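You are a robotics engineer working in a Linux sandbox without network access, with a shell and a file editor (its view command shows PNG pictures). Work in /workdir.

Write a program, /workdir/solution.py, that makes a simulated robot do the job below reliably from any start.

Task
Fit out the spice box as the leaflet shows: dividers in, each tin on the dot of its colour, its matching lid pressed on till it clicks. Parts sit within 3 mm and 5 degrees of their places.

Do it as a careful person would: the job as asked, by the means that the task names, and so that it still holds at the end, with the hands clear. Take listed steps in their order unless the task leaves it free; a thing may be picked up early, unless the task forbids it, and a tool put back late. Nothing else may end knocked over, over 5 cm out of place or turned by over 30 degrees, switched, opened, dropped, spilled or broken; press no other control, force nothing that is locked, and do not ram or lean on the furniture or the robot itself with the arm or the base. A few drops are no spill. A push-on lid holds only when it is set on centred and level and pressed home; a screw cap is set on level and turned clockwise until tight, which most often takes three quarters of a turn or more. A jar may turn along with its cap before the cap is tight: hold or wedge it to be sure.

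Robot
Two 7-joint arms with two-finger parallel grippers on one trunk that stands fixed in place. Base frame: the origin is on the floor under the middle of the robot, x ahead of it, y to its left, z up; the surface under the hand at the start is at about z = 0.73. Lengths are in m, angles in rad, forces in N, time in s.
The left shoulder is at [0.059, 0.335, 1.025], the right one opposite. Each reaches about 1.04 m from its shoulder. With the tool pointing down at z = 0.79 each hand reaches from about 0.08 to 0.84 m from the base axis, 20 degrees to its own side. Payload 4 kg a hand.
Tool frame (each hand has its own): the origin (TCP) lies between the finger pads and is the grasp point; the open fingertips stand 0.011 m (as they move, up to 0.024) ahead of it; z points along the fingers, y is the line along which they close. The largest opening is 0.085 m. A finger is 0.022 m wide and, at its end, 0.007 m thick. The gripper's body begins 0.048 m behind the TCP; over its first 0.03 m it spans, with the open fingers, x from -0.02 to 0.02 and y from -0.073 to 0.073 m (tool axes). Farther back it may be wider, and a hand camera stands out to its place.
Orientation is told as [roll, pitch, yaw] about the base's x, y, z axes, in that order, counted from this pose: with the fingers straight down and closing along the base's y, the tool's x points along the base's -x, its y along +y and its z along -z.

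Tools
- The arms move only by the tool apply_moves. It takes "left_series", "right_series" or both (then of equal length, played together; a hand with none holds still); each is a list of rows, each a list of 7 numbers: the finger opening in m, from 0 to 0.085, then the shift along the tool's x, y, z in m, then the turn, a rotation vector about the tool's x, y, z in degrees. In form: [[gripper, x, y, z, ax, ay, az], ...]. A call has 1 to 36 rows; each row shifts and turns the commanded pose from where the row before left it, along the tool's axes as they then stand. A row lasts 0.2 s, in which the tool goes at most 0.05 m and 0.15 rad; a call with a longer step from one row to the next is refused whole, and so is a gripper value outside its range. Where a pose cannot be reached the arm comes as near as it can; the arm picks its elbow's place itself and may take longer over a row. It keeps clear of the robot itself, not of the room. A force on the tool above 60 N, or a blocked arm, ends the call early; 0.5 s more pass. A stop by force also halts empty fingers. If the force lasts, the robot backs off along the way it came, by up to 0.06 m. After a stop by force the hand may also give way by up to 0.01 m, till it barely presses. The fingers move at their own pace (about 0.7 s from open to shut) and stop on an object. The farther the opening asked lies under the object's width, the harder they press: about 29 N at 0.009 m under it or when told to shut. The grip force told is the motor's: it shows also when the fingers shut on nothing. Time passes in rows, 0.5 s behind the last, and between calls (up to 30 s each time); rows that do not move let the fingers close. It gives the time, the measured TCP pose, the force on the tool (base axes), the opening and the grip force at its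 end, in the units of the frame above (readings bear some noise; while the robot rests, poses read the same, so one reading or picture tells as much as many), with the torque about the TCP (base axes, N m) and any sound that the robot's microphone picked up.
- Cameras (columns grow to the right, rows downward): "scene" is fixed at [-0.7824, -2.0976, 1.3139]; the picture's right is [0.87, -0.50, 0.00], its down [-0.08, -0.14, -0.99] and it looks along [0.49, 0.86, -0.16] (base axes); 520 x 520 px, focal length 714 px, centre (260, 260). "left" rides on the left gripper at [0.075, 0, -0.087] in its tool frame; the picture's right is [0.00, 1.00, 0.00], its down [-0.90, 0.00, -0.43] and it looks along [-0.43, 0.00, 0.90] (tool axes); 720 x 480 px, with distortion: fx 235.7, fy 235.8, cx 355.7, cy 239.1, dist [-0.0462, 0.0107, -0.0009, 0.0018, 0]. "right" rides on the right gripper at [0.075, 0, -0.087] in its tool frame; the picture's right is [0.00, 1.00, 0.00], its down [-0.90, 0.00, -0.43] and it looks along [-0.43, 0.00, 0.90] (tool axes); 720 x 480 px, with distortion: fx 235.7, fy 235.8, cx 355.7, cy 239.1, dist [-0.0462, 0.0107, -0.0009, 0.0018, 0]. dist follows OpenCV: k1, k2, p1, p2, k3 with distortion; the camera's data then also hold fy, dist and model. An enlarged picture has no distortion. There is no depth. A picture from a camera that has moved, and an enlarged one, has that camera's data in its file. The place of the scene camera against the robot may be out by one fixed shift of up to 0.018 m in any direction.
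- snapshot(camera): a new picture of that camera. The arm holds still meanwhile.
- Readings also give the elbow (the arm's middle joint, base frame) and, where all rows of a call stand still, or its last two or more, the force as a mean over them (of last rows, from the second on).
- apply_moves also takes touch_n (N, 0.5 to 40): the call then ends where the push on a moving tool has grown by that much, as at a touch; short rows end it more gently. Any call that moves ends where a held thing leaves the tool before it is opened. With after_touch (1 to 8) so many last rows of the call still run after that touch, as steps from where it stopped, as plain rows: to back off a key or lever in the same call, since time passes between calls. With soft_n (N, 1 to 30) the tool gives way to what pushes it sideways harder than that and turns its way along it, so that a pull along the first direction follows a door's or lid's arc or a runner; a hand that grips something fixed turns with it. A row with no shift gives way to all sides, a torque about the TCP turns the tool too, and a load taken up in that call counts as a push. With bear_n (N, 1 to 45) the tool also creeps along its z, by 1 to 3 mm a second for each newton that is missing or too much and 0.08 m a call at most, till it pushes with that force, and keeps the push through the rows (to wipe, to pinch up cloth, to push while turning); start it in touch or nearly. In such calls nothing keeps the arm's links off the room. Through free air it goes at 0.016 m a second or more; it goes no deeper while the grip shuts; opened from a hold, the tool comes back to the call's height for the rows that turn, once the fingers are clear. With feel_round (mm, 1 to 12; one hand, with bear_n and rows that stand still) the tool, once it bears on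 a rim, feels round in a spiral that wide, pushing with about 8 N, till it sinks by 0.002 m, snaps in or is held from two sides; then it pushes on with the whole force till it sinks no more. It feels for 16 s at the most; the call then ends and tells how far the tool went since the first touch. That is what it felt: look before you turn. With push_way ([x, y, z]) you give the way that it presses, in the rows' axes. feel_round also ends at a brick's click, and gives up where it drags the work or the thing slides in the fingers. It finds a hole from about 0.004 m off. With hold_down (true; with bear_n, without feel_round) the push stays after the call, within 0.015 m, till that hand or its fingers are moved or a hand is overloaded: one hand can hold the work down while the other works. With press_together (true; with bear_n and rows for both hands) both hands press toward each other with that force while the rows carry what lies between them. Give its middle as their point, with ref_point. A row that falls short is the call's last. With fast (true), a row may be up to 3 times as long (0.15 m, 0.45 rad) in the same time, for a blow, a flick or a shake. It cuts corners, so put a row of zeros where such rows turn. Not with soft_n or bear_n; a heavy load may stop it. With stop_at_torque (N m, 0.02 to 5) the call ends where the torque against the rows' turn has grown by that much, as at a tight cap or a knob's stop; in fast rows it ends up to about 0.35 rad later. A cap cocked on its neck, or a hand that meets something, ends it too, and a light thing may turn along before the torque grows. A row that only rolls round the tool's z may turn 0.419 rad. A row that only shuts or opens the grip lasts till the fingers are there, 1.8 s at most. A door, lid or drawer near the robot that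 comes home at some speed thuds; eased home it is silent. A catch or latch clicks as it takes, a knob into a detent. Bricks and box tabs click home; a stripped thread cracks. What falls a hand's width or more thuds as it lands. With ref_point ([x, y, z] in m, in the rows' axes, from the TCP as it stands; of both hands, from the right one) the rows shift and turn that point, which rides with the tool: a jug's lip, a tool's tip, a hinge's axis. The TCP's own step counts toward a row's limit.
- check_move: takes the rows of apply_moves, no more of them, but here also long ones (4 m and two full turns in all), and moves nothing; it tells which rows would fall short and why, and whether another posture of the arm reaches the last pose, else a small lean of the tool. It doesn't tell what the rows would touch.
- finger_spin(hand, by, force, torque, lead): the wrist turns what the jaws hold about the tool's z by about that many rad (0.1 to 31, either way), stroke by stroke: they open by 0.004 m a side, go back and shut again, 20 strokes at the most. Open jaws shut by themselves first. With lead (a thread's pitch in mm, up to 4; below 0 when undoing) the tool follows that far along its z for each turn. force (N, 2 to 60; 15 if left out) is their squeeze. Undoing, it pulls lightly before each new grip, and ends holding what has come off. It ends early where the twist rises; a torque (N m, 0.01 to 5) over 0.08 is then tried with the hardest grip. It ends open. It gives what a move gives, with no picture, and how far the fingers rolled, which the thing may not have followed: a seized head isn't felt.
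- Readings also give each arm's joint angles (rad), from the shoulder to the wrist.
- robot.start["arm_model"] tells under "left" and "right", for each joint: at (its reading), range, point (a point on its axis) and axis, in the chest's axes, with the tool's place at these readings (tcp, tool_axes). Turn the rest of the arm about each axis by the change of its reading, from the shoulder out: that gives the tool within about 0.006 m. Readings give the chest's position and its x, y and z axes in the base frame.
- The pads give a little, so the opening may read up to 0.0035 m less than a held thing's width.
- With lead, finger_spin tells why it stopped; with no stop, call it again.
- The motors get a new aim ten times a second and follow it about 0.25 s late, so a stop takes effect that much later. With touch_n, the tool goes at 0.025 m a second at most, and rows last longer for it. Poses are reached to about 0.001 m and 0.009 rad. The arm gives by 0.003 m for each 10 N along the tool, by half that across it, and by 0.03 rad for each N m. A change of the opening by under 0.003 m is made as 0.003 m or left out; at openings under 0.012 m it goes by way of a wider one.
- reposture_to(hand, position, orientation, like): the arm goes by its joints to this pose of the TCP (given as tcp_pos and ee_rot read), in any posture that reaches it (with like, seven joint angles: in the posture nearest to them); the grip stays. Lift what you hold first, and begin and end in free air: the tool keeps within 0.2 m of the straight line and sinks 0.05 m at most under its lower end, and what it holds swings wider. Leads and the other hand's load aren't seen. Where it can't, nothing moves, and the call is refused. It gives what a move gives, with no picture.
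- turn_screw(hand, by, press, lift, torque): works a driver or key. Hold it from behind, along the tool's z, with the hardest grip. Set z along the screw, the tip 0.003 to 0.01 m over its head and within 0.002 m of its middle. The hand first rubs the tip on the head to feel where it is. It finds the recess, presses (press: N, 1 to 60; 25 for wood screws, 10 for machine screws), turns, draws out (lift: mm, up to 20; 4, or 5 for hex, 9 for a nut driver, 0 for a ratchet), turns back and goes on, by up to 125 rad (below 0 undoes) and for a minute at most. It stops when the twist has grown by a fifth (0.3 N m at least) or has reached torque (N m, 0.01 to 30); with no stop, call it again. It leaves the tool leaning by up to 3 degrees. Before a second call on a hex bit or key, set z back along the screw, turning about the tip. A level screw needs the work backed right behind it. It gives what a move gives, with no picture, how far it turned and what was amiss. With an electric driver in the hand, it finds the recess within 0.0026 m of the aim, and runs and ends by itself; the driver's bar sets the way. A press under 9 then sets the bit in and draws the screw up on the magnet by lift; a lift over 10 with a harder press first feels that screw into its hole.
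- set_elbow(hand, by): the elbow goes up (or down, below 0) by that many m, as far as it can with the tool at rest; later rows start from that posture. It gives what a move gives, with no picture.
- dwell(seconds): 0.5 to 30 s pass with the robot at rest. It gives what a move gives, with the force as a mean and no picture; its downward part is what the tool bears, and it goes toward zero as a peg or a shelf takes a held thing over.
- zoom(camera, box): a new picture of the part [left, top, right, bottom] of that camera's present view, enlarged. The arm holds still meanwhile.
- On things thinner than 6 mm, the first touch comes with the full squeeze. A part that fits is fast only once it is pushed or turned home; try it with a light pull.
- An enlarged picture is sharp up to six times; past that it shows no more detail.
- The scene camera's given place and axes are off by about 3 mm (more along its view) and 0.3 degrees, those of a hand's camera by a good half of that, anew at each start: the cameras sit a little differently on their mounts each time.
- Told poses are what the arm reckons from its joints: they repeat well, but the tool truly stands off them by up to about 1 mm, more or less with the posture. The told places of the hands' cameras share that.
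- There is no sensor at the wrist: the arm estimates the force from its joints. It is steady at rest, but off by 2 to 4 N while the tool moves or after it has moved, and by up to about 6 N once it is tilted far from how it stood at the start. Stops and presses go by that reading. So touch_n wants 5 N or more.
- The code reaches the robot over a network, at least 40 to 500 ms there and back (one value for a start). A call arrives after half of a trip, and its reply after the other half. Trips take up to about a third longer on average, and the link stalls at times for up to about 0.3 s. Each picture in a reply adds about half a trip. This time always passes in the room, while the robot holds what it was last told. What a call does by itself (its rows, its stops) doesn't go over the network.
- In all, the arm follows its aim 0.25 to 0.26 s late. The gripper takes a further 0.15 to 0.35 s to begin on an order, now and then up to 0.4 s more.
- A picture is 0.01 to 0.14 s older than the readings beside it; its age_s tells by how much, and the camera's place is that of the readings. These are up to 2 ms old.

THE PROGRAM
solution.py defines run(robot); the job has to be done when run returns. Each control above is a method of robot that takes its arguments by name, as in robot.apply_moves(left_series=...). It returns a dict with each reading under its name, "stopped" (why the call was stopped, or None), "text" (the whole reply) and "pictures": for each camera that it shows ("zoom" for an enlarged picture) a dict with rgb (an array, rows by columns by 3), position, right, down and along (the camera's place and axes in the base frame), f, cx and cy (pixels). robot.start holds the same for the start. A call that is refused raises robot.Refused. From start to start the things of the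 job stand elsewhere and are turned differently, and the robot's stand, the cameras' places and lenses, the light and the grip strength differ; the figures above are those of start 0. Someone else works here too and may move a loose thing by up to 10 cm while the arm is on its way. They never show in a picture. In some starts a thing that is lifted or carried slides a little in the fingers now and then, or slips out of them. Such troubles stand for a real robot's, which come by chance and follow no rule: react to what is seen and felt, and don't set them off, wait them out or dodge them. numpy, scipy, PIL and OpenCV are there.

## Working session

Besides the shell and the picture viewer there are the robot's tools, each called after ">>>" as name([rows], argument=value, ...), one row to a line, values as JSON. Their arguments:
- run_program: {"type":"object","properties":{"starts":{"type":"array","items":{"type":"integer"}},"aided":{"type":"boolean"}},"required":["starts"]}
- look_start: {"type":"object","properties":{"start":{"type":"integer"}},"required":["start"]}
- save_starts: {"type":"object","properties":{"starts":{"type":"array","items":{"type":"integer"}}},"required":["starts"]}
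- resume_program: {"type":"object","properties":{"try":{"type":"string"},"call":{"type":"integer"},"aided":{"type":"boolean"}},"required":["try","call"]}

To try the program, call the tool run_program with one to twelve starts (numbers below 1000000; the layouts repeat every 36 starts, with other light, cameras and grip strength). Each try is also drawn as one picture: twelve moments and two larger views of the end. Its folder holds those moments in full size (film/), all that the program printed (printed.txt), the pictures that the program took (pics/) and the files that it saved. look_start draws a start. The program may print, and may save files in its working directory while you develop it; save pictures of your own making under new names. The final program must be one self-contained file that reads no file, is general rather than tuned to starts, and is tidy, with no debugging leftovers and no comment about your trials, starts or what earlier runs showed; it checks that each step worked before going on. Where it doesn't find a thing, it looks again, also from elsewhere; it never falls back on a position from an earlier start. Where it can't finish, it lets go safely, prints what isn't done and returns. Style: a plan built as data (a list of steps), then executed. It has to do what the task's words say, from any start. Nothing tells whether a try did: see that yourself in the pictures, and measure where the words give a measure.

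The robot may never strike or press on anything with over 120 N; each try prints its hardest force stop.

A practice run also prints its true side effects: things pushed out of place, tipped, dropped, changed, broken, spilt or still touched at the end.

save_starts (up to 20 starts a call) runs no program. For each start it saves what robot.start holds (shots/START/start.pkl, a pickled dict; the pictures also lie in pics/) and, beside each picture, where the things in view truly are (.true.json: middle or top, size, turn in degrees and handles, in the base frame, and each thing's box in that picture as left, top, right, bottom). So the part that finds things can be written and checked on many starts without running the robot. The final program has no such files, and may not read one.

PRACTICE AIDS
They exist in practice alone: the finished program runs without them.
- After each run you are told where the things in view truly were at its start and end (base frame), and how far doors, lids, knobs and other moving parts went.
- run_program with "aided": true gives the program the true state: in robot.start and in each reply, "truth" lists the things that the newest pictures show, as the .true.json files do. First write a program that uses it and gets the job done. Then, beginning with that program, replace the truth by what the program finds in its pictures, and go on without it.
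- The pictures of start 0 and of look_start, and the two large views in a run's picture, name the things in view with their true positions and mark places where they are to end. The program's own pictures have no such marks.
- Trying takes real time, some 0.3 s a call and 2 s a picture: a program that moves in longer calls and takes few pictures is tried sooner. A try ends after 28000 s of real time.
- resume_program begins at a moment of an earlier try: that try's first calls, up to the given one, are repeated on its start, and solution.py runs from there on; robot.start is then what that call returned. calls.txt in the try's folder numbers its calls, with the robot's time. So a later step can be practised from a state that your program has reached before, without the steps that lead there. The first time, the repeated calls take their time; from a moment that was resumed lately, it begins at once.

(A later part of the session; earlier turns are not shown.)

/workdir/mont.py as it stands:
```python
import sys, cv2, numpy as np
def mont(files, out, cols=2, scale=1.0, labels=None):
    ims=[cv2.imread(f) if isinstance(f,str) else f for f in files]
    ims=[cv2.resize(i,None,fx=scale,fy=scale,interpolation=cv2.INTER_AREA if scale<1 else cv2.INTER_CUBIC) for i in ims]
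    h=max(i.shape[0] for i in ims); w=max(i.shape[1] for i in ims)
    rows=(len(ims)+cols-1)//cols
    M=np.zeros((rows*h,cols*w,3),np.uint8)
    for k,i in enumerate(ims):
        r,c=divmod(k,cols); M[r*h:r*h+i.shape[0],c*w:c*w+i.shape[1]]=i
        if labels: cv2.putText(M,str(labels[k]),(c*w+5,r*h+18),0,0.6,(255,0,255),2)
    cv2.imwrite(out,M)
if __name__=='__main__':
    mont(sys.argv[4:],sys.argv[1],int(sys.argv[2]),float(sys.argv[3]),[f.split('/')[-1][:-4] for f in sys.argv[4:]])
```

>>> run_program(starts=[0,2,3,5,7,11,18], aided=true)

```text
start 0: the program crashed; ended at 98 s after 58 calls; force stops 0; side effects: sb long is still touched; picture: runs/019_start0/film.png
truly, at the start (base frame, m): spice box middle [0.491, 0.35, 0.754], turned 15.0 degrees; long divider middle [0.672, 0.312, 0.754], turned -92.0 degrees; short divider middle [0.715, 0.384, 0.754], turned -92.0 degrees; short divider middle [0.741, 0.59, 0.746], turned -82.0 degrees; short divider middle [0.632, 0.088, 0.746], turned 86.0 degrees; red tin middle [0.568, 0.73, 0.759], turned -144.0 degrees; yellow tin middle [0.466, 0.74, 0.759], turned 131.0 degrees; green tin middle [0.439, 0.493, 0.759], turned -11.0 degrees; blue tin middle [0.665, 0.673, 0.759], turned -39.0 degrees; orange tin middle [0.527, 0.519, 0.759], turned 113.0 degrees; black tin middle [0.313, 0.555, 0.759], turned 39.0 degrees; white tin middle [0.403, 0.588, 0.759], turned 141.0 degrees; purple tin middle [0.636, 0.587, 0.759], turned -28.0 degrees; red lid middle [0.57, 0.08, 0.737], turned -173.0 degrees; yellow lid middle [0.736, 0.101, 0.737], turned -101.0 degrees; green lid middle [0.402, 0.101, 0.737], turned 14.0 degrees
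truly, at the end (base frame, m): spice box middle [0.491, 0.35, 0.754], turned 15.0 degrees; long divider middle [0.491, 0.35, 0.807], turned -166.0 degrees; short divider middle [0.715, 0.384, 0.754], turned -92.0 degrees; short divider middle [0.741, 0.59, 0.746], turned -82.0 degrees; short divider middle [0.632, 0.088, 0.746], turned 86.0 degrees; yellow tin middle [0.466, 0.74, 0.759], turned 131.0 degrees; green tin middle [0.439, 0.493, 0.759], turned -11.0 degrees; blue tin middle [0.665, 0.673, 0.759], turned -39.0 degrees; orange tin middle [0.527, 0.519, 0.759], turned 113.0 degrees; black tin middle [0.313, 0.555, 0.759], turned 39.0 degrees; white tin middle [0.403, 0.588, 0.759], turned 141.0 degrees; red lid middle [0.57, 0.08, 0.737], turned -173.0 degrees; yellow lid middle [0.736, 0.101, 0.737], turned -101.0 degrees; green lid middle [0.402, 0.101, 0.737], turned 14.0 degrees; blue lid middle [0.779, -0.012, 0.737], turned 41.0 degrees; orange lid middle [0.467, 0.203, 0.737], turned 152.0 degrees
Traceback (most recent call last):
  File "solution.py", line 1562, in run
    try: JOB[0]=Job(Spy(robot)); JOB[0].run()
                                 ~~~~~~~~~~^^
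  File "solution.py", line 1463, in run
    if not self.carry_out(action, step):
           ~~~~~~~~~~~~~~^^^^^^^^^^^^^^
  File "solution.py", line 1452, in carry_out
    action(step)
    ~~~~~~^^^^^^
  File "solution.py", line 1509, in g
    try: r=f(self,*a,**k)
           ~^^^^^^^^^^^^^
  File "solution.py", line 1425, in fit_part
    self.set_in(step)
    ~~~~~~~~~~~^^^^^^
  File "solution.py", line 1333, in set_in
    shown = fit([view], edges[edges.tags != "notch"], load.body().pose, (1.5 * MM, MM, MM, 0, 0, 0.4 * DEG))
  File "solution.py", line 1521, in fit
    e=pose.inverse()@r.pose; kind=[k for k,v in SHAPES.items() if v is edges][0]
                                  ~~~~~~~~~~~~~~~~~~~~~~~~~~~~~~~~~~~~~~~~~~~^^^
IndexError: list index out of range

start 2: the program crashed; ended at 95 s after 57 calls; force stops 0; side effects: sb long is still touched; picture: runs/019_start2/film.png
truly, at the start (base frame, m): spice box middle [0.498, 0.295, 0.754], turned 173.0 degrees; long divider middle [0.674, 0.347, 0.754], turned -89.0 degrees; short divider middle [0.742, 0.584, 0.746], turned -58.0 degrees; short divider middle [0.535, 0.459, 0.746], turned 153.0 degrees; short divider middle [0.754, 0.349, 0.754], turned -89.0 degrees; red tin middle [0.63, 0.738, 0.759], turned -112.0 degrees; yellow tin middle [0.627, 0.584, 0.759], turned 39.0 degrees; green tin middle [0.325, 0.564, 0.759], turned 124.0 degrees; blue tin middle [0.488, 0.549, 0.759], turned -160.0 degrees; orange tin middle [0.405, 0.571, 0.759], turned 63.0 degrees; black tin middle [0.519, 0.712, 0.759], turned 94.0 degrees; white tin middle [0.423, 0.449, 0.759], turned -54.0 degrees; purple tin middle [0.72, 0.68, 0.759], turned -174.0 degrees; red lid middle [0.58, -0.09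, 0.737], turned 89.0 degrees; yellow lid middle [0.506, 0.166, 0.737], turned -91.0 degrees; green lid middle [0.405, 0.158, 0.737], turned -56.0 degrees
truly, at the end (base frame, m): spice box middle [0.498, 0.295, 0.754], turned 173.0 degrees; long divider middle [0.499, 0.295, 0.807], turned 173.0 degrees; short divider middle [0.742, 0.584, 0.746], turned -58.0 degrees; short divider middle [0.535, 0.459, 0.746], turned 153.0 degrees; short divider middle [0.754, 0.349, 0.754], turned -89.0 degrees; red tin middle [0.63, 0.738, 0.759], turned -112.0 degrees; yellow tin middle [0.627, 0.584, 0.759], turned 39.0 degrees; green tin middle [0.325, 0.564, 0.759], turned 124.0 degrees; blue tin middle [0.488, 0.549, 0.759], turned -160.0 degrees; orange tin middle [0.405, 0.571, 0.759], turned 63.0 degrees; white tin middle [0.423, 0.449, 0.759], turned -54.0 degrees; red lid middle [0.58, -0.09, 0.737], turned 89.0 degrees; yellow lid middle [0.506, 0.166, 0.737], turned -91.0 degrees; green lid middle [0.405, 0.158, 0.737], turned -56.0 degrees; blue lid middle [0.694, 0.123, 0.737], turned -109.0 degrees; orange lid middle [0.755, -0.067, 0.737], turned -24.0 degrees
Traceback (most recent call last):
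  File "solution.py", line 1562, in run
    try: JOB[0]=Job(Spy(robot)); JOB[0].run()
                                 ~~~~~~~~~~^^
  File "solution.py", line 1463, in run
    if not self.carry_out(action, step):
           ~~~~~~~~~~~~~~^^^^^^^^^^^^^^
  File "solution.py", line 1452, in carry_out
    action(step)
    ~~~~~~^^^^^^
  File "solution.py", line 1509, in g
    try: r=f(self,*a,**k)
           ~^^^^^^^^^^^^^
  File "solution.py", line 1425, in fit_part
    self.set_in(step)
    ~~~~~~~~~~~^^^^^^
  File "solution.py", line 1333, in set_in
    shown = fit([view], edges[edges.tags != "notch"], load.body().pose, (1.5 * MM, MM, MM, 0, 0, 0.4 * DEG))
  File "solution.py", line 1521, in fit
    e=pose.inverse()@r.pose; kind=[k for k,v in SHAPES.items() if v is edges][0]
                                  ~~~~~~~~~~~~~~~~~~~~~~~~~~~~~~~~~~~~~~~~~~~^^^
IndexError: list index out of range

start 3: the program crashed; ended at 734 s after 384 calls; force stops 0; side effects: sb long is still touched; picture: runs/019_start3/film.png
truly, at the start (base frame, m): spice box middle [0.455, 0.351, 0.754], turned -91.0 degrees; long divider middle [0.681, 0.3, 0.754], turned -90.0 degrees; short divider middle [0.596, 0.239, 0.746], turned -109.0 degrees; short divider middle [0.527, 0.149, 0.746], turned 95.0 degrees; short divider middle [0.761, 0.3, 0.754], turned -90.0 degrees; red tin middle [0.64, 0.739, 0.759], turned 72.0 degrees; yellow tin middle [0.728, 0.652, 0.759], turned -135.0 degrees; green tin middle [0.406, 0.52, 0.759], turned -73.0 degrees; blue tin middle [0.687, 0.476, 0.759], turned 10.0 degrees; orange tin middle [0.567, 0.476, 0.759], turned -157.0 degrees; black tin middle [0.491, 0.613, 0.759], turned -82.0 degrees; white tin middle [0.62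, 0.349, 0.759], turned 2.0 degrees; purple tin middle [0.388, 0.707, 0.759], turned -173.0 degrees; red lid middle [0.562, -0.065, 0.737], turned -60.0 degrees; yellow lid middle [0.616, 0.044, 0.737], turned -22.0 degrees; green lid middle [0.583, 0.13, 0.737], turned -116.0 degrees
truly, at the end (base frame, m): spice box middle [0.455, 0.351, 0.754], turned -91.0 degrees; long divider middle [0.454, 0.351, 0.807], turned -91.0 degrees; short divider middle [0.596, 0.239, 0.746], turned -109.0 degrees; short divider middle [0.527, 0.149, 0.746], turned 95.0 degrees; short divider middle [0.761, 0.3, 0.754], turned -90.0 degrees; red tin middle [0.64, 0.739, 0.759], turned 72.0 degrees; yellow tin middle [0.728, 0.652, 0.759], turned -135.0 degrees; green tin middle [0.406, 0.52, 0.759], turned -73.0 degrees; blue tin middle [0.687, 0.476, 0.759], turned 10.0 degrees; orange tin middle [0.567, 0.476, 0.759], turned -157.0 degrees; black tin middle [0.491, 0.613, 0.759], turned -82.0 degrees; white tin middle [0.62, 0.349, 0.759], turned 2.0 degrees; purple tin middle [0.388, 0.707, 0.759], turned -173.0 degrees; red lid middle [0.562, -0.065, 0.737], turned -60.0 degrees; yellow lid middle [0.616, 0.044, 0.737], turned -22.0 degrees; blue lid middle [0.44, 0.09, 0.737], turned -171.0 degrees
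long divider: the long divider is not where it was
long divider: the long divider is not where it was
long divider: the long divider is not where it was
long divider: the long divider is not where it was
long divider: the long divider is not where it was
long divider: the long divider is not where it was
long divider: the long divider is not where it was
long divider: the long divider is not where it was
Traceback (most recent call last):
  File "solution.py", line 1562, in run
    try: JOB[0]=Job(Spy(robot)); JOB[0].run()
                                 ~~~~~~~~~~^^
  File "solution.py", line 1463, in run
    if not self.carry_out(action, step):
           ~~~~~~~~~~~~~~^^^^^^^^^^^^^^
  File "solution.py", line 1452, in carry_out
    action(step)
    ~~~~~~^^^^^^
  File "solution.py", line 1509, in g
    try: r=f(self,*a,**k)
           ~^^^^^^^^^^^^^
  File "solution.py", line 1425, in fit_part
    self.set_in(step)
    ~~~~~~~~~~~^^^^^^
  File "solution.py", line 1333, in set_in
    shown = fit([view], edges[edges.tags != "notch"], load.body().pose, (1.5 * MM, MM, MM, 0, 0, 0.4 * DEG))
  File "solution.py", line 1521, in fit
    e=pose.inverse()@r.pose; kind=[k for k,v in SHAPES.items() if v is edges][0]
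                                  ~~~~~~~~~~~~~~~~~~~~~~~~~~~~~~~~~~~~~~~~~~~^^^
IndexError: list index out of range

start 5: the program crashed; ended at 100 s after 58 calls; force stops 0; side effects: sb long is still touched; picture: runs/019_start5/film.png
truly, at the start (base frame, m): spice box middle [0.567, 0.293, 0.754], turned -90.0 degrees; long divider middle [0.669, 0.331, 0.754], turned -90.0 degrees; short divider middle [0.613, 0.605, 0.746], turned 68.0 degrees; short divider middle [0.456, 0.064, 0.746], turned -8.0 degrees; short divider middle [0.749, 0.331, 0.754], turned -90.0 degrees; red tin middle [0.55, 0.473, 0.759], turned 91.0 degrees; yellow tin middle [0.644, 0.776, 0.759], turned 163.0 degrees; green tin middle [0.379, 0.45, 0.759], turned -159.0 degrees; blue tin middle [0.449, 0.415, 0.759], turned -159.0 degrees; orange tin middle [0.806, 0.638, 0.759], turned -166.0 degrees; black tin middle [0.736, 0.548, 0.759], turned 45.0 degrees; white tin middle [0.476, 0.701, 0.759], turned -42.0 degrees; purple tin middle [0.538, 0.61, 0.759], turned 108.0 degrees; red lid middle [0.425, 0.283, 0.737], turned -124.0 degrees; yellow lid middle [0.711, 0.095, 0.737], turned 94.0 degrees; green lid middle [0.474, 0.122, 0.737], turned -15.0 degrees
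truly, at the end (base frame, m): spice box middle [0.567, 0.293, 0.754], turned -90.0 degrees; long divider middle [0.569, 0.293, 0.806], turned -90.0 degrees; short divider middle [0.456, 0.064, 0.746], turned -8.0 degrees; short divider middle [0.749, 0.331, 0.754], turned -90.0 degrees; green tin middle [0.379, 0.45, 0.759], turned -159.0 degrees; blue tin middle [0.449, 0.415, 0.759], turned -159.0 degrees; black tin middle [0.736, 0.548, 0.759], turned 45.0 degrees; white tin middle [0.476, 0.701, 0.759], turned -42.0 degrees; red lid middle [0.425, 0.283, 0.737], turned -124.0 degrees; yellow lid middle [0.711, 0.095, 0.737], turned 94.0 degrees; green lid middle [0.474, 0.122, 0.737], turned -15.0 degrees; blue lid middle [0.348, -0.125, 0.737], turned 138.0 degrees; orange lid middle [0.761, -0.03, 0.737], turned 144.0 degrees; black lid middle [0.372, 0.005, 0.737], turned 14.0 degrees; white lid middle [0.556, -0.099, 0.737], turned -119.0 degrees; purple lid middle [0.578, 0.091, 0.737], turned 129.0 degrees
Traceback (most recent call last):
  File "solution.py", line 1562, in run
    try: JOB[0]=Job(Spy(robot)); JOB[0].run()
                                 ~~~~~~~~~~^^
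  File "solution.py", line 1463, in run
    if not self.carry_out(action, step):
           ~~~~~~~~~~~~~~^^^^^^^^^^^^^^
  File "solution.py", line 1452, in carry_out
    action(step)
    ~~~~~~^^^^^^
  File "solution.py", line 1509, in g
    try: r=f(self,*a,**k)
           ~^^^^^^^^^^^^^
  File "solution.py", line 1425, in fit_part
    self.set_in(step)
    ~~~~~~~~~~~^^^^^^
  File "solution.py", line 1333, in set_in
    shown = fit([view], edges[edges.tags != "notch"], load.body().pose, (1.5 * MM, MM, MM, 0, 0, 0.4 * DEG))
  File "solution.py", line 1521, in fit
    e=pose.inverse()@r.pose; kind=[k for k,v in SHAPES.items() if v is edges][0]
                                  ~~~~~~~~~~~~~~~~~~~~~~~~~~~~~~~~~~~~~~~~~~~^^^
IndexError: list index out of range

start 7: the program crashed; ended at 490 s after 265 calls; force stops 0; side effects: sb long is still touched; picture: runs/019_start7/film.png
truly, at the start (base frame, m): spice box middle [0.485, 0.278, 0.754], turned -15.0 degrees; long divider middle [0.781, 0.3, 0.754], turned -90.0 degrees; short divider middle [0.884, 0.627, 0.746], turned 9.0 degrees; short divider middle [0.68, 0.114, 0.746], turned -93.0 degrees; short divider middle [0.706, 0.254, 0.746], turned 109.0 degrees; red tin middle [0.488, 0.431, 0.759], turned 54.0 degrees; yellow tin middle [0.668, 0.411, 0.759], turned 28.0 degrees; green tin middle [0.608, 0.485, 0.759], turned -30.0 degrees; blue tin middle [0.652, 0.559, 0.759], turned 145.0 degrees; orange tin middle [0.752, 0.619, 0.759], turned 49.0 degrees; black tin middle [0.79, 0.699, 0.759], turned 35.0 degrees; white tin middle [0.739, 0.498, 0.759], turned -129.0 degrees; purple tin middle [0.429, 0.588, 0.759], turned -96.0 degrees; red lid middle [0.418, 0.053,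 0.737], turned 160.0 degrees; yellow lid middle [0.761, 0.113, 0.737], turned 46.0 degrees; green lid middle [0.75, -0.085, 0.737], turned 84.0 degrees
truly, at the end (base frame, m): spice box middle [0.485, 0.278, 0.754], turned -15.0 degrees; long divider middle [0.485, 0.279, 0.806], turned -15.0 degrees; short divider middle [0.68, 0.114, 0.746], turned -93.0 degrees; red tin middle [0.488, 0.431, 0.759], turned 54.0 degrees; yellow tin middle [0.668, 0.411, 0.759], turned 28.0 degrees; green tin middle [0.608, 0.485, 0.759], turned -30.0 degrees; purple tin middle [0.429, 0.588, 0.759], turned -96.0 degrees; red lid middle [0.418, 0.053, 0.737], turned 160.0 degrees; yellow lid middle [0.761, 0.113, 0.737], turned 46.0 degrees; green lid middle [0.75, -0.085, 0.737], turned 84.0 degrees; blue lid middle [0.586, 0.027, 0.737], turned 76.0 degrees; orange lid middle [0.503, 0.086, 0.737], turned -100.0 degrees; black lid middle [0.671, -0.05, 0.737], turned -62.0 degrees; white lid middle [0.814, 0.026, 0.737], turned -30.0 degrees; purple lid middle [0.484, -0.071, 0.737], turned 88.0 degrees; divider holder middle [0.822, 0.3, 0.739], turned -90.0 degrees
long divider: the long divider is not where it was
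long divider: the long divider is not where it was
long divider: the long divider is not where it was
long divider: the long divider is not where it was
long divider: the long divider is not where it was
Traceback (most recent call last):
  File "solution.py", line 1562, in run
    try: JOB[0]=Job(Spy(robot)); JOB[0].run()
                                 ~~~~~~~~~~^^
  File "solution.py", line 1463, in run
    if not self.carry_out(action, step):
           ~~~~~~~~~~~~~~^^^^^^^^^^^^^^
  File "solution.py", line 1452, in carry_out
    action(step)
    ~~~~~~^^^^^^
  File "solution.py", line 1509, in g
    try: r=f(self,*a,**k)
           ~^^^^^^^^^^^^^
  File "solution.py", line 1425, in fit_part
    self.set_in(step)
    ~~~~~~~~~~~^^^^^^
  File "solution.py", line 1333, in set_in
    shown = fit([view], edges[edges.tags != "notch"], load.body().pose, (1.5 * MM, MM, MM, 0, 0, 0.4 * DEG))
  File "solution.py", line 1521, in fit
    e=pose.inverse()@r.pose; kind=[k for k,v in SHAPES.items() if v is edges][0]
                                  ~~~~~~~~~~~~~~~~~~~~~~~~~~~~~~~~~~~~~~~~~~~^^^
IndexError: list index out of range

start 11: the program crashed; ended at 89 s after 58 calls; force stops 0; side effects: sb long is still touched; picture: runs/019_start11/film.png
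truly, at the start (base frame, m): spice box middle [0.561, 0.3, 0.754], turned -90.0 degrees; long divider middle [0.681, 0.3, 0.754], turned -90.0 degrees; short divider middle [0.721, 0.374, 0.754], turned -90.0 degrees; short divider middle [0.704, 0.136, 0.734], turned 179.0 degrees; short divider middle [0.761, 0.3, 0.754], turned -90.0 degrees; red tin middle [0.581, 0.571, 0.759], turned 61.0 degrees; yellow tin middle [0.306, 0.592, 0.759], turned -73.0 degrees; green tin middle [0.744, 0.576, 0.759], turned 155.0 degrees; blue tin middle [0.459, 0.521, 0.759], turned 88.0 degrees; orange tin middle [0.594, 0.486, 0.759], turned 145.0 degrees; black tin middle [0.405, 0.657, 0.759], turned 127.0 degrees; white tin middle [0.697, 0.506, 0.759], turned -172.0 degrees; purple tin middle [0.658, 0.668, 0.759], turned -167.0 degrees; red lid middle [0.434, -0.119, 0.737], turned 100.0 degrees; yellow lid middle [0.714, 0.095, 0.737], turned -163.0 degrees; green lid middle [0.494, 0.028, 0.737], turned 116.0 degrees
truly, at the end (base frame, m): spice box middle [0.561, 0.3, 0.754], turned -90.0 degrees; long divider middle [0.561, 0.3, 0.806], turned -90.0 degrees; short divider middle [0.721, 0.374, 0.754], turned -90.0 degrees; short divider middle [0.704, 0.136, 0.734], turned 179.0 degrees; short divider middle [0.761, 0.3, 0.754], turned -90.0 degrees; green tin middle [0.744, 0.576, 0.759], turned 155.0 degrees; blue tin middle [0.459, 0.521, 0.759], turned 88.0 degrees; orange tin middle [0.594, 0.486, 0.759], turned 145.0 degrees; white tin middle [0.697, 0.506, 0.759], turned -172.0 degrees; red lid middle [0.434, -0.119, 0.737], turned 100.0 degrees; yellow lid middle [0.714, 0.095, 0.737], turned -163.0 degrees; green lid middle [0.494, 0.028, 0.737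], turned 116.0 degrees; blue lid middle [0.362, 0.15, 0.737], turned -85.0 degrees; orange lid middle [0.384, 0.262, 0.737], turned -77.0 degrees; black lid middle [0.628, 0.018, 0.737], turned -132.0 degrees; white lid middle [0.664, -0.066, 0.737], turned 163.0 degrees
Traceback (most recent call last):
  File "solution.py", line 1562, in run
    try: JOB[0]=Job(Spy(robot)); JOB[0].run()
                                 ~~~~~~~~~~^^
  File "solution.py", line 1463, in run
    if not self.carry_out(action, step):
           ~~~~~~~~~~~~~~^^^^^^^^^^^^^^
  File "solution.py", line 1452, in carry_out
    action(step)
    ~~~~~~^^^^^^
  File "solution.py", line 1509, in g
    try: r=f(self,*a,**k)
           ~^^^^^^^^^^^^^
  File "solution.py", line 1425, in fit_part
    self.set_in(step)
    ~~~~~~~~~~~^^^^^^
  File "solution.py", line 1333, in set_in
    shown = fit([view], edges[edges.tags != "notch"], load.body().pose, (1.5 * MM, MM, MM, 0, 0, 0.4 * DEG))
  File "solution.py", line 1521, in fit
    e=pose.inverse()@r.pose; kind=[k for k,v in SHAPES.items() if v is edges][0]
                                  ~~~~~~~~~~~~~~~~~~~~~~~~~~~~~~~~~~~~~~~~~~~^^^
IndexError: list index out of range

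start 18: the program crashed; ended at 153 s after 85 calls; force stops 0; side effects: sb long is still touched; picture: runs/019_start18/film.png
truly, at the start (base frame, m): spice box middle [0.613, 0.405, 0.754], turned -90.0 degrees; long divider middle [0.697, 0.317, 0.734], turned -90.0 degrees; short divider middle [0.745, 0.721, 0.746], turned -94.0 degrees; short divider middle [0.749, 0.594, 0.746], turned -130.0 degrees; short divider middle [0.486, 0.403, 0.746], turned -123.0 degrees; red tin middle [0.483, 0.587, 0.759], turned 160.0 degrees; yellow tin middle [0.65, 0.704, 0.759], turned 12.0 degrees; green tin middle [0.563, 0.585, 0.759], turned -51.0 degrees; blue tin middle [0.654, 0.607, 0.759], turned -108.0 degrees; orange tin middle [0.631, 0.782, 0.759], turned -118.0 degrees; black tin middle [0.457, 0.766, 0.759], turned -174.0 degrees; white tin middle [0.491, 0.504, 0.759], turned 126.0 degrees; purple tin middle [0.413, 0.655, 0.759], turned -176.0 degrees; red lid middle [0.514, 0.227, 0.737], turned -87.0 degrees; yellow lid middle [0.534, 0.115, 0.737], turned 105.0 degrees; green lid middle [0.647, 0.223, 0.737], turned 86.0 degrees
truly, at the end (base frame, m): spice box middle [0.613, 0.405, 0.754], turned -90.0 degrees; long divider middle [0.612, 0.405, 0.806], turned 90.0 degrees; short divider middle [0.745, 0.721, 0.746], turned -94.0 degrees; short divider middle [0.749, 0.594, 0.746], turned -130.0 degrees; short divider middle [0.486, 0.403, 0.746], turned -123.0 degrees; red tin middle [0.483, 0.587, 0.759], turned 160.0 degrees; yellow tin middle [0.65, 0.704, 0.759], turned 12.0 degrees; green tin middle [0.563, 0.585, 0.759], turned -51.0 degrees; blue tin middle [0.654, 0.607, 0.759], turned -108.0 degrees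; orange tin middle [0.631, 0.782, 0.759], turned -118.0 degrees; black tin middle [0.457, 0.766, 0.759], turned -174.0 degrees; white tin middle [0.491, 0.504, 0.759], turned 126.0 degrees; purple tin middle [0.413, 0.655, 0.759], turned -176.0 degrees; red lid middle [0.514, 0.227, 0.737], turned -87.0 degrees; yellow lid middle [0.534, 0.115, 0.737], turned 105.0 degrees; green lid middle [0.647, 0.222, 0.737], turned 86.0 degrees
Traceback (most recent call last):
  File "solution.py", line 1562, in run
    try: JOB[0]=Job(Spy(robot)); JOB[0].run()
                                 ~~~~~~~~~~^^
  File "solution.py", line 1463, in run
    if not self.carry_out(action, step):
           ~~~~~~~~~~~~~~^^^^^^^^^^^^^^
  File "solution.py", line 1452, in carry_out
    action(step)
    ~~~~~~^^^^^^
  File "solution.py", line 1509, in g
    try: r=f(self,*a,**k)
           ~^^^^^^^^^^^^^
  File "solution.py", line 1425, in fit_part
    self.set_in(step)
    ~~~~~~~~~~~^^^^^^
  File "solution.py", line 1333, in set_in
    shown = fit([view], edges[edges.tags != "notch"], load.body().pose, (1.5 * MM, MM, MM, 0, 0, 0.4 * DEG))
  File "solution.py", line 1521, in fit
    e=pose.inverse()@r.pose; kind=[k for k,v in SHAPES.items() if v is edges][0]
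                                  ~~~~~~~~~~~~~~~~~~~~~~~~~~~~~~~~~~~~~~~~~~~^^^
IndexError: list index out of range
```

```bash
cd /workdir && sed -i 's/kind=\[k for k,v in SHAPES.items() if v is edges\]\[0\]/kind=min(SHAPES,key=lambda k:np.abs(np.abs(SHAPES[k].points).max(0)-np.abs(edges.points).max(0)).sum())/' dbg.py && for s in 3 7; do echo "## $s"; grep -E "fit |SETB|choice|lower" runs/019_start$s/log.txt | cut -c1-190 | head -9;  grep -E "fit " runs/019_start$s/log.txt | tail -4| cut -c1-190; done; for s in 0 2 5 11; do echo "## $s"; grep -E "fit |marks" runs/019_start$s/log.txt | cut -c1-190; done; echo; grep -v cand runs/019_start18/log.txt | cut -c1-200
```

```text
## 3
[34 43s]    fit <genexpr> box pic16 d=[-0.67  0.14 -4.44] r=[ 0.    0.   -0.06] sup=1.00 top=0.00 end=0.00 n=320
[42 62s]    fit calibrate box pic20 d=[ 0.8   0.04 -4.  ] r=[ 0.    0.   -0.01] sup=1.00 top=0.00 end=0.00 n=264
[42 62s]    fit calibrate box pic20 d=[-2.72  2.01 -3.69] r=[0.   0.   0.01] sup=1.00 top=0.00 end=0.00 n=320
[42 62s]    fit calibrate box pic20 d=[-0.62  5.53 -3.92] r=[ 0.    0.   -0.01] sup=0.99 top=0.94 end=0.20 n=302
[42 62s]    fit calibrate box pic20 d=[-2.36  4.4  -3.95] r=[0. 0. 0.] sup=1.00 top=1.00 end=0.20 n=344
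[43 62s]    choice left 16 cost 12.3 at [680.95 269.8  777.47] ang [89.92  0.    0.  ] open 24
[45 81s]    fit locate long pic21 d=[-0.43 -0.2   0.  ] r=[ 0.    0.   -0.02] sup=0.93 top=0.99 end=1.00 n=171
[48 87s]    lower to 777 left=-1.2 went=63.1 drift=[-0.1 -0.2] F=[ 0.1  0.9 -0.1] w=24.5/24.0
[49 87s]    fit locate long pic22 d=[ 0.19 -0.09  0.  ] r=[0.   0.   0.01] sup=0.78 top=1.00 end=0.00 n=148
[371 718s]    fit locate long pic157 d=[ 0.12 -0.43  0.  ] r=[ 0.    0.   -0.06] sup=0.82 top=0.99 end=1.00 n=169
[375 724s]    fit locate long pic158 d=[-0.14 -0.09  0.  ] r=[ 0.    0.   -0.02] sup=0.79 top=0.97 end=1.00 n=150
[377 727s]    fit take long pic159 d=[ 0.27 -0.02 -0.4 ] r=[-0.   -0.25 -0.  ] sup=0.82 top=1.00 end=1.00 n=90
[382 732s]    fit locate box pic160 d=[0.03 0.89 0.  ] r=[ 0.    0.   -0.02] sup=1.00 top=1.00 end=1.00 n=269
## 7
[34 39s]    fit <genexpr> box pic16 d=[-0.8   1.26 -2.36] r=[ 0.   0.  -0.3] sup=1.00 top=0.00 end=0.00 n=320
[42 57s]    fit calibrate box pic20 d=[ 0.9  -1.03 -2.43] r=[ 0.    0.   -0.29] sup=1.00 top=0.00 end=0.00 n=320
[42 57s]    fit calibrate box pic20 d=[ 1.31 -1.44 -2.5 ] r=[ 0.   0.  -0.3] sup=1.00 top=0.60 end=0.00 n=315
[42 57s]    fit calibrate box pic20 d=[ 1.09 -1.47 -2.36] r=[ 0.    0.   -0.28] sup=1.00 top=0.00 end=0.00 n=320
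[42 57s]    fit calibrate box pic20 d=[ 1.03 -1.65 -2.2 ] r=[ 0.    0.   -0.27] sup=1.00 top=0.00 end=0.00 n=299
[43 57s]    choice left 16 cost 30.3 at [778.54 271.22 777.39] ang [89.99 -6.    0.  ] open 24
[45 78s]    fit locate long pic21 d=[-0.34 -0.64  0.  ] r=[ 0.    0.   -0.11] sup=0.79 top=0.69 end=0.99 n=176
[47 83s]    lower to 777 left=0.1 went=61.0 drift=[-0.3 -0.3] F=[ 0.7 -1.3  2.2] w=24.0/24.0
[48 83s]    fit locate long pic22 d=[0.35 0.38 0.  ] r=[ 0.    0.   -0.07] sup=0.65 top=0.78 end=0.00 n=150
[252 473s]    fit locate long pic106 d=[ 0.29 -0.64  0.  ] r=[ 0.    0.   -0.08] sup=0.80 top=0.71 end=1.00 n=175
[256 478s]    fit locate long pic107 d=[0.28 0.34 0.  ] r=[ 0.    0.   -0.06] sup=0.62 top=0.73 end=1.00 n=148
[258 480s]    fit take long pic108 d=[ 0.24 -0.13 -0.39] r=[-0.   -0.74 -0.  ] sup=0.91 top=1.00 end=1.00 n=81
[263 488s]    fit locate box pic109 d=[-0.14  0.67  0.  ] r=[ 0.    0.   -0.32] sup=1.00 top=1.00 end=1.00 n=262
## 0
[34 40s]    fit <genexpr> box pic16 d=[-1.31 -0.14 -0.34] r=[ 0.    0.   -0.53] sup=1.00 top=1.00 end=1.00 n=472
[42 59s]    fit calibrate box pic20 d=[-0.88 -0.28  0.12] r=[ 0.    0.   -0.51] sup=1.00 top=1.00 end=1.00 n=439
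[42 59s]    fit calibrate box pic20 d=[-0.1   0.54  0.14] r=[ 0.    0.   -0.51] sup=1.00 top=1.00 end=1.00 n=429
[42 59s]    fit calibrate box pic20 d=[ 0.35 -0.16 -0.12] r=[ 0.   0.  -0.5] sup=1.00 top=0.99 end=1.00 n=439
[42 59s]    fit calibrate box pic20 d=[0.1  0.3  0.03] r=[ 0.    0.   -0.52] sup=1.00 top=1.00 end=1.00 n=447
[45 81s]    fit locate long pic21 d=[ 0.04 -0.35  0.  ] r=[ 0.    0.   -0.03] sup=0.82 top=1.00 end=0.99 n=172
[49 87s]    fit locate long pic22 d=[ 0.01 -0.28  0.  ] r=[0.   0.   0.03] sup=0.77 top=0.97 end=1.00 n=150
[51 89s]    fit take long pic23 d=[ 0.06 -0.28  0.03] r=[ 0.    0.61 -0.  ] sup=0.74 top=0.96 end=1.00 n=96
[56 96s]    fit locate box pic24 d=[-0.08 -0.24  0.  ] r=[ 0.    0.   -0.04] sup=1.00 top=1.00 end=0.95 n=266
[58 97s]    marks 25 0.92 pic 25
## 2
[34 39s]    fit <genexpr> box pic16 d=[-1.13 -0.46  2.08] r=[ 0.    0.   -0.37] sup=0.98 top=0.90 end=1.00 n=472
[42 57s]    fit calibrate box pic20 d=[-1.76  0.19  2.7 ] r=[ 0.    0.   -0.41] sup=1.00 top=0.99 end=0.98 n=437
[42 57s]    fit calibrate box pic20 d=[-4.12  2.07  2.43] r=[ 0.    0.   -0.42] sup=1.00 top=1.00 end=1.00 n=420
[42 57s]    fit calibrate box pic20 d=[-2.05  4.62  2.18] r=[ 0.   0.  -0.4] sup=1.00 top=1.00 end=1.00 n=428
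[42 57s]    fit calibrate box pic20 d=[-3.55  3.8   2.39] r=[ 0.   0.  -0.4] sup=1.00 top=1.00 end=1.00 n=412
[45 80s]    fit locate long pic21 d=[ 0.33 -0.38  0.  ] r=[ 0.    0.   -0.02] sup=0.78 top=0.98 end=0.56 n=170
[48 84s]    fit locate long pic22 d=[-0.61 -0.11  0.  ] r=[ 0.    0.   -0.02] sup=0.67 top=1.00 end=1.00 n=150
[50 86s]    fit take long pic23 d=[ 0.02 -0.16 -0.53] r=[-0.    0.44  0.  ] sup=0.75 top=1.00 end=1.00 n=89
[55 93s]    fit locate box pic24 d=[ 0.03 -0.14  0.  ] r=[ 0.    0.   -0.01] sup=1.00 top=1.00 end=1.00 n=263
[57 95s]    marks 23 0.96 pic 25
## 5
[34 44s]    fit <genexpr> box pic16 d=[-0.33  0.78 -6.81] r=[ 0.   0.  -0.4] sup=1.00 top=0.00 end=0.00 n=320
[42 63s]    fit calibrate box pic20 d=[ 0.4  -0.63 -5.56] r=[ 0.    0.   -0.37] sup=1.00 top=0.00 end=0.00 n=266
[42 63s]    fit calibrate box pic20 d=[-0.33 -2.97 -5.92] r=[ 0.    0.   -0.35] sup=1.00 top=1.00 end=0.00 n=345
[42 63s]    fit calibrate box pic20 d=[-2.82 -2.43 -5.9 ] r=[ 0.    0.   -0.39] sup=1.00 top=0.00 end=0.00 n=269
[42 63s]    fit calibrate box pic20 d=[-1.82 -3.19 -5.92] r=[ 0.    0.   -0.38] sup=1.00 top=1.00 end=0.00 n=335
[45 84s]    fit locate long pic21 d=[ 0.13 -0.12  0.  ] r=[ 0.    0.   -0.03] sup=0.79 top=0.99 end=0.61 n=174
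[49 90s]    fit locate long pic22 d=[-0.29  0.04  0.  ] r=[ 0.    0.   -0.02] sup=0.78 top=0.98 end=1.00 n=140
[51 93s]    fit take long pic23 d=[-0.29 -0.24  0.07] r=[-0.    0.16 -0.  ] sup=0.80 top=1.00 end=1.00 n=97
[56 98s]    fit locate box pic24 d=[ 0.35 -0.03  0.  ] r=[ 0.    0.   -0.01] sup=1.00 top=0.99 end=1.00 n=274
[58 100s]    marks 28 0.85 pic 25
## 11
[34 37s]    fit <genexpr> box pic16 d=[ 0.65  0.14 -0.88] r=[ 0.    0.   -0.05] sup=1.00 top=1.00 end=1.00 n=472
[42 54s]    fit calibrate box pic20 d=[-1.05  0.05 -0.81] r=[ 0.    0.   -0.02] sup=1.00 top=0.99 end=1.00 n=358
[42 54s]    fit calibrate box pic20 d=[ 0.84 -1.96 -1.28] r=[0.   0.   0.01] sup=1.00 top=1.00 end=1.00 n=472
[42 54s]    fit calibrate box pic20 d=[-0.97 -2.92 -0.52] r=[ 0.    0.   -0.06] sup=1.00 top=1.00 end=1.00 n=363
[42 54s]    fit calibrate box pic20 d=[ 0.39 -2.47 -0.79] r=[ 0.    0.   -0.04] sup=1.00 top=1.00 end=1.00 n=431
[45 76s]    fit locate long pic21 d=[-1.   -0.36  0.  ] r=[ 0.   0.  -0.1] sup=0.93 top=1.00 end=1.00 n=172
[49 81s]    fit locate long pic22 d=[0.36 0.48 0.  ] r=[0. 0. 0.] sup=0.83 top=1.00 end=1.00 n=150
[51 83s]    fit take long pic23 d=[ 0.14  0.18 -0.38] r=[ 0.   -0.44  0.  ] sup=0.83 top=1.00 end=1.00 n=89
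[56 87s]    fit locate box pic24 d=[-0.36 -0.27  0.  ] r=[ 0.    0.   -0.01] sup=1.00 top=1.00 end=1.00 n=265
[58 89s]    marks 30 0.77 pic 25

[4 5s] survey from pic 2
[34 37s]    fit <genexpr> box pic16 d=[-0.08 -1.06 -0.66] r=[0.   0.   0.22] sup=1.00 top=1.00 end=1.00 n=365
[42 54s]    fit calibrate box pic20 d=[ 0.28  1.13 -0.27] r=[0.   0.   0.21] sup=1.00 top=0.99 end=0.98 n=363
[42 54s]    fit calibrate box pic20 d=[-2.07 -0.31 -0.12] r=[0.   0.   0.23] sup=0.98 top=0.92 end=1.00 n=472
[42 54s]    fit calibrate box pic20 d=[-2.64  1.63 -0.21] r=[0.   0.   0.23] sup=0.99 top=0.97 end=0.88 n=368
[42 54s]    fit calibrate box pic20 d=[-2.72  0.83 -0.15] r=[0.   0.   0.23] sup=0.99 top=0.95 end=1.00 n=431
[42 54s] found True 20 box [613.35 405.25 754.  ] rpy[  0.     0.   -89.66] mount [-0.27 -1.04 -0.74] rpy[0.06 0.17 0.08] table [4.91 0.39 0.06]
[42 54s]     redl(515,227) grel(648,222) blul(378,147) purl(653,135) oral(595,31) yell(535,115) blal(742,28) whil(742,110) blut(654,607) orat(631,781) blat(457,766) gret(563,585) redt(483,587) purt(41
[42 54s] == long divider
[43 54s]    choice left 2 cost 43.7 at [697.18 244.99 755.37] ang [89.67  0.    0.  ] open 39
[45 82s]    fit locate long pic21 d=[0.12 0.   0.04] r=[-0.   -0.33  0.  ] sup=0.65 top=0.83 end=0.34 n=156
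[46 83s]    settle n=1 err=0.94 dz=6.9
[47 86s]    lower to 755 left=-0.5 went=62.4 drift=[0.2 0.2] F=[-0.6 -1.   3.1] w=39.4/39.0
[48 86s]    fit locate long pic22 d=[-0.14  0.   -0.21] r=[ 0.    0.26 -0.  ] sup=0.70 top=0.89 end=0.45 n=126
[49 88s]    grip 20 -> 32.0
[51 90s]    hand_over long divider
[57 106s]    grip 0 -> 8.2
[58 108s]    grip 48 -> 48.0
[61 113s]    park long divider
[62 113s]    choice right 2 cost 0.9 at [460.    -5.62 769.47] ang [-90.   0.   0.] open 16
[64 124s]    lower to 764 left=5.9 went=68.7 drift=[ 0.4 -0.3] F=[ 0.6 -0.1  3.7] w=8.2/0.0
[65 126s]    grip 16 -> 16.0
[70 133s]    choice left 16 cost 0.4 at [460.   -49.   769.47] ang [90.  0.  0.] open 24
[72 139s]    fit locate long pic23 d=[2.   1.62 0.  ] r=[ 0.    0.   -0.17] sup=0.88 top=1.00 end=1.00 n=172
[74 141s]    settle n=2 err=0.44 dz=6.9
[75 144s]    lower to 769 left=-0.3 went=62.2 drift=[0.2 0. ] F=[ 0.6 -0.4  1.8] w=24.2/24.0
[76 144s]    fit locate long pic24 d=[-0.29 -0.38  0.  ] r=[ 0.    0.   -0.05] sup=0.74 top=0.94 end=1.00 n=148
[77 146s]    grip -4 -> 8.2
[78 146s]       TRUE held long divider off(tool) [-1.7   0.77 -0.  ] tilt 0/0.0 yaw 90.0/-90.4
[78 146s]    fit take long pic25 d=[-0.02  0.03 -0.47] r=[ 0.   0.6 -0. ] sup=0.78 top=1.00 end=1.00 n=95
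[81 148s]    choice left 2 cost 1.6 at [613.53 375.77 785.01] ang [90.34  0.    0.11] open 16
[83 152s]       TRUE held long divider off(tool) [-0.39  0.52  0.32] tilt 0/0.4 yaw 90.0/-89.7
[83 152s]    fit locate box pic26 d=[0.05 0.2  0.  ] r=[0. 0. 0.] sup=1.00 top=1.00 end=1.00 n=264
[85 153s]       TRUE held long divider off(tool) [-1.01  0.28 -0.2 ] tilt 0/0.4 yaw 90.0/-89.7
[85 153s]    marks 28 0.81 pic 27
[85 153s] end; real 137 pics 28
```

```bash
cd /workdir && cat rf.py; ls runs/019_start3/pics | head -30 | tr '\n' ' '
```

```text
# replay helper: python3 rf.py RUNDIR out.png pic[:k] ...
import sys,glob,json,pickle,os
os.environ['OMP_NUM_THREADS']='1'
import numpy as np,cv2
from sol import *
from mont import mont
np.set_printoptions(precision=2,suppress=True,linewidth=200)
def picfiles(run): return [f for f in sorted(glob.glob(run+'/pics/*.png'),key=lambda f:(int(os.path.basename(f).split('_')[0]),f)) if not os.path.basename(f).startswith('000_')]
def picture(f):
    d=json.load(open(f[:-4]+'.json')); d={k:(np.array(v) if isinstance(v,list) else v) for k,v in d.items()}
    d['rgb']=cv2.imread(f)[...,::-1].copy(); return d
def fits(run): return pickle.load(open(run+'/fits.pkl','rb'))
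def view_of(run,F):
    o=Optics(Pose(*F['mount']),F['table']); v=View(picture(picfiles(run)[F['pic']]),F['opening'],o)
    if F['load']: v.load=Block(Pose(*F['load'][:2]),F['load'][2],F['load'][3])
    return v
def others_of(F): return [Thing(k,Pose(p,R),c) for k,p,R,c in F['others']]
def draw(im,v,edges,pose,col,blocks=()):
    pr=Profiles(v,edges,pose,MM,blocks)
    for u in pr.pixels: cv2.circle(im,(int(u[0]*16),int(u[1]*16)),24,col,-1,cv2.LINE_AA,4)
if __name__=='__main__':
    run=sys.argv[1]; FF=fits(run); ims=[]
    for a in sys.argv[3:]:
        n,*k=map(int,a.split(':')); F=[f for f in FF if f['pic']==n][k[0] if k else -1]
        v=view_of(run,F); im=v.data['rgb'][...,::-1].copy(); bl=[b for t in others_of(F) for b in t.blocks()]
        draw(im,v,SHAPES[F['kind']],Pose(*F['pose']),(255,0,255),bl); draw(im,v,SHAPES[F['kind']],Pose(*F['out']),(0,255,0),bl); ims.append(im)
    mont(ims,sys.argv[2],2 if len(ims)<5 else 3,1.0 if len(ims)<5 else 0.8,sys.argv[3:])
000_left.json 000_left.png 000_right.json 000_right.png 000_scene.json 000_scene.png 001_left.json 001_left.png 002_right.json 002_right.png 007_left.json 007_left.png 010_left.json 010_left.png 012_left.json 012_left.png 014_left.json 014_left.png 017_left.json 017_left.png 019_left.json 019_left.png 022_left.json 022_left.png 024_left.json 024_left.png 026_left.json 026_left.png 029_left.json 029_left.png 
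```

```bash
cd /workdir && python3 rf.py runs/019_start3 view/a.png 21 22 && python3 rf.py runs/019_start7 view/b.png 21 22 && python3 -c "
import cv2,numpy as np
cv2.imwrite('view/a.png',np.vstack([cv2.imread('view/a.png'),cv2.imread('view/b.png')]))"
```

```text
(no output)
```

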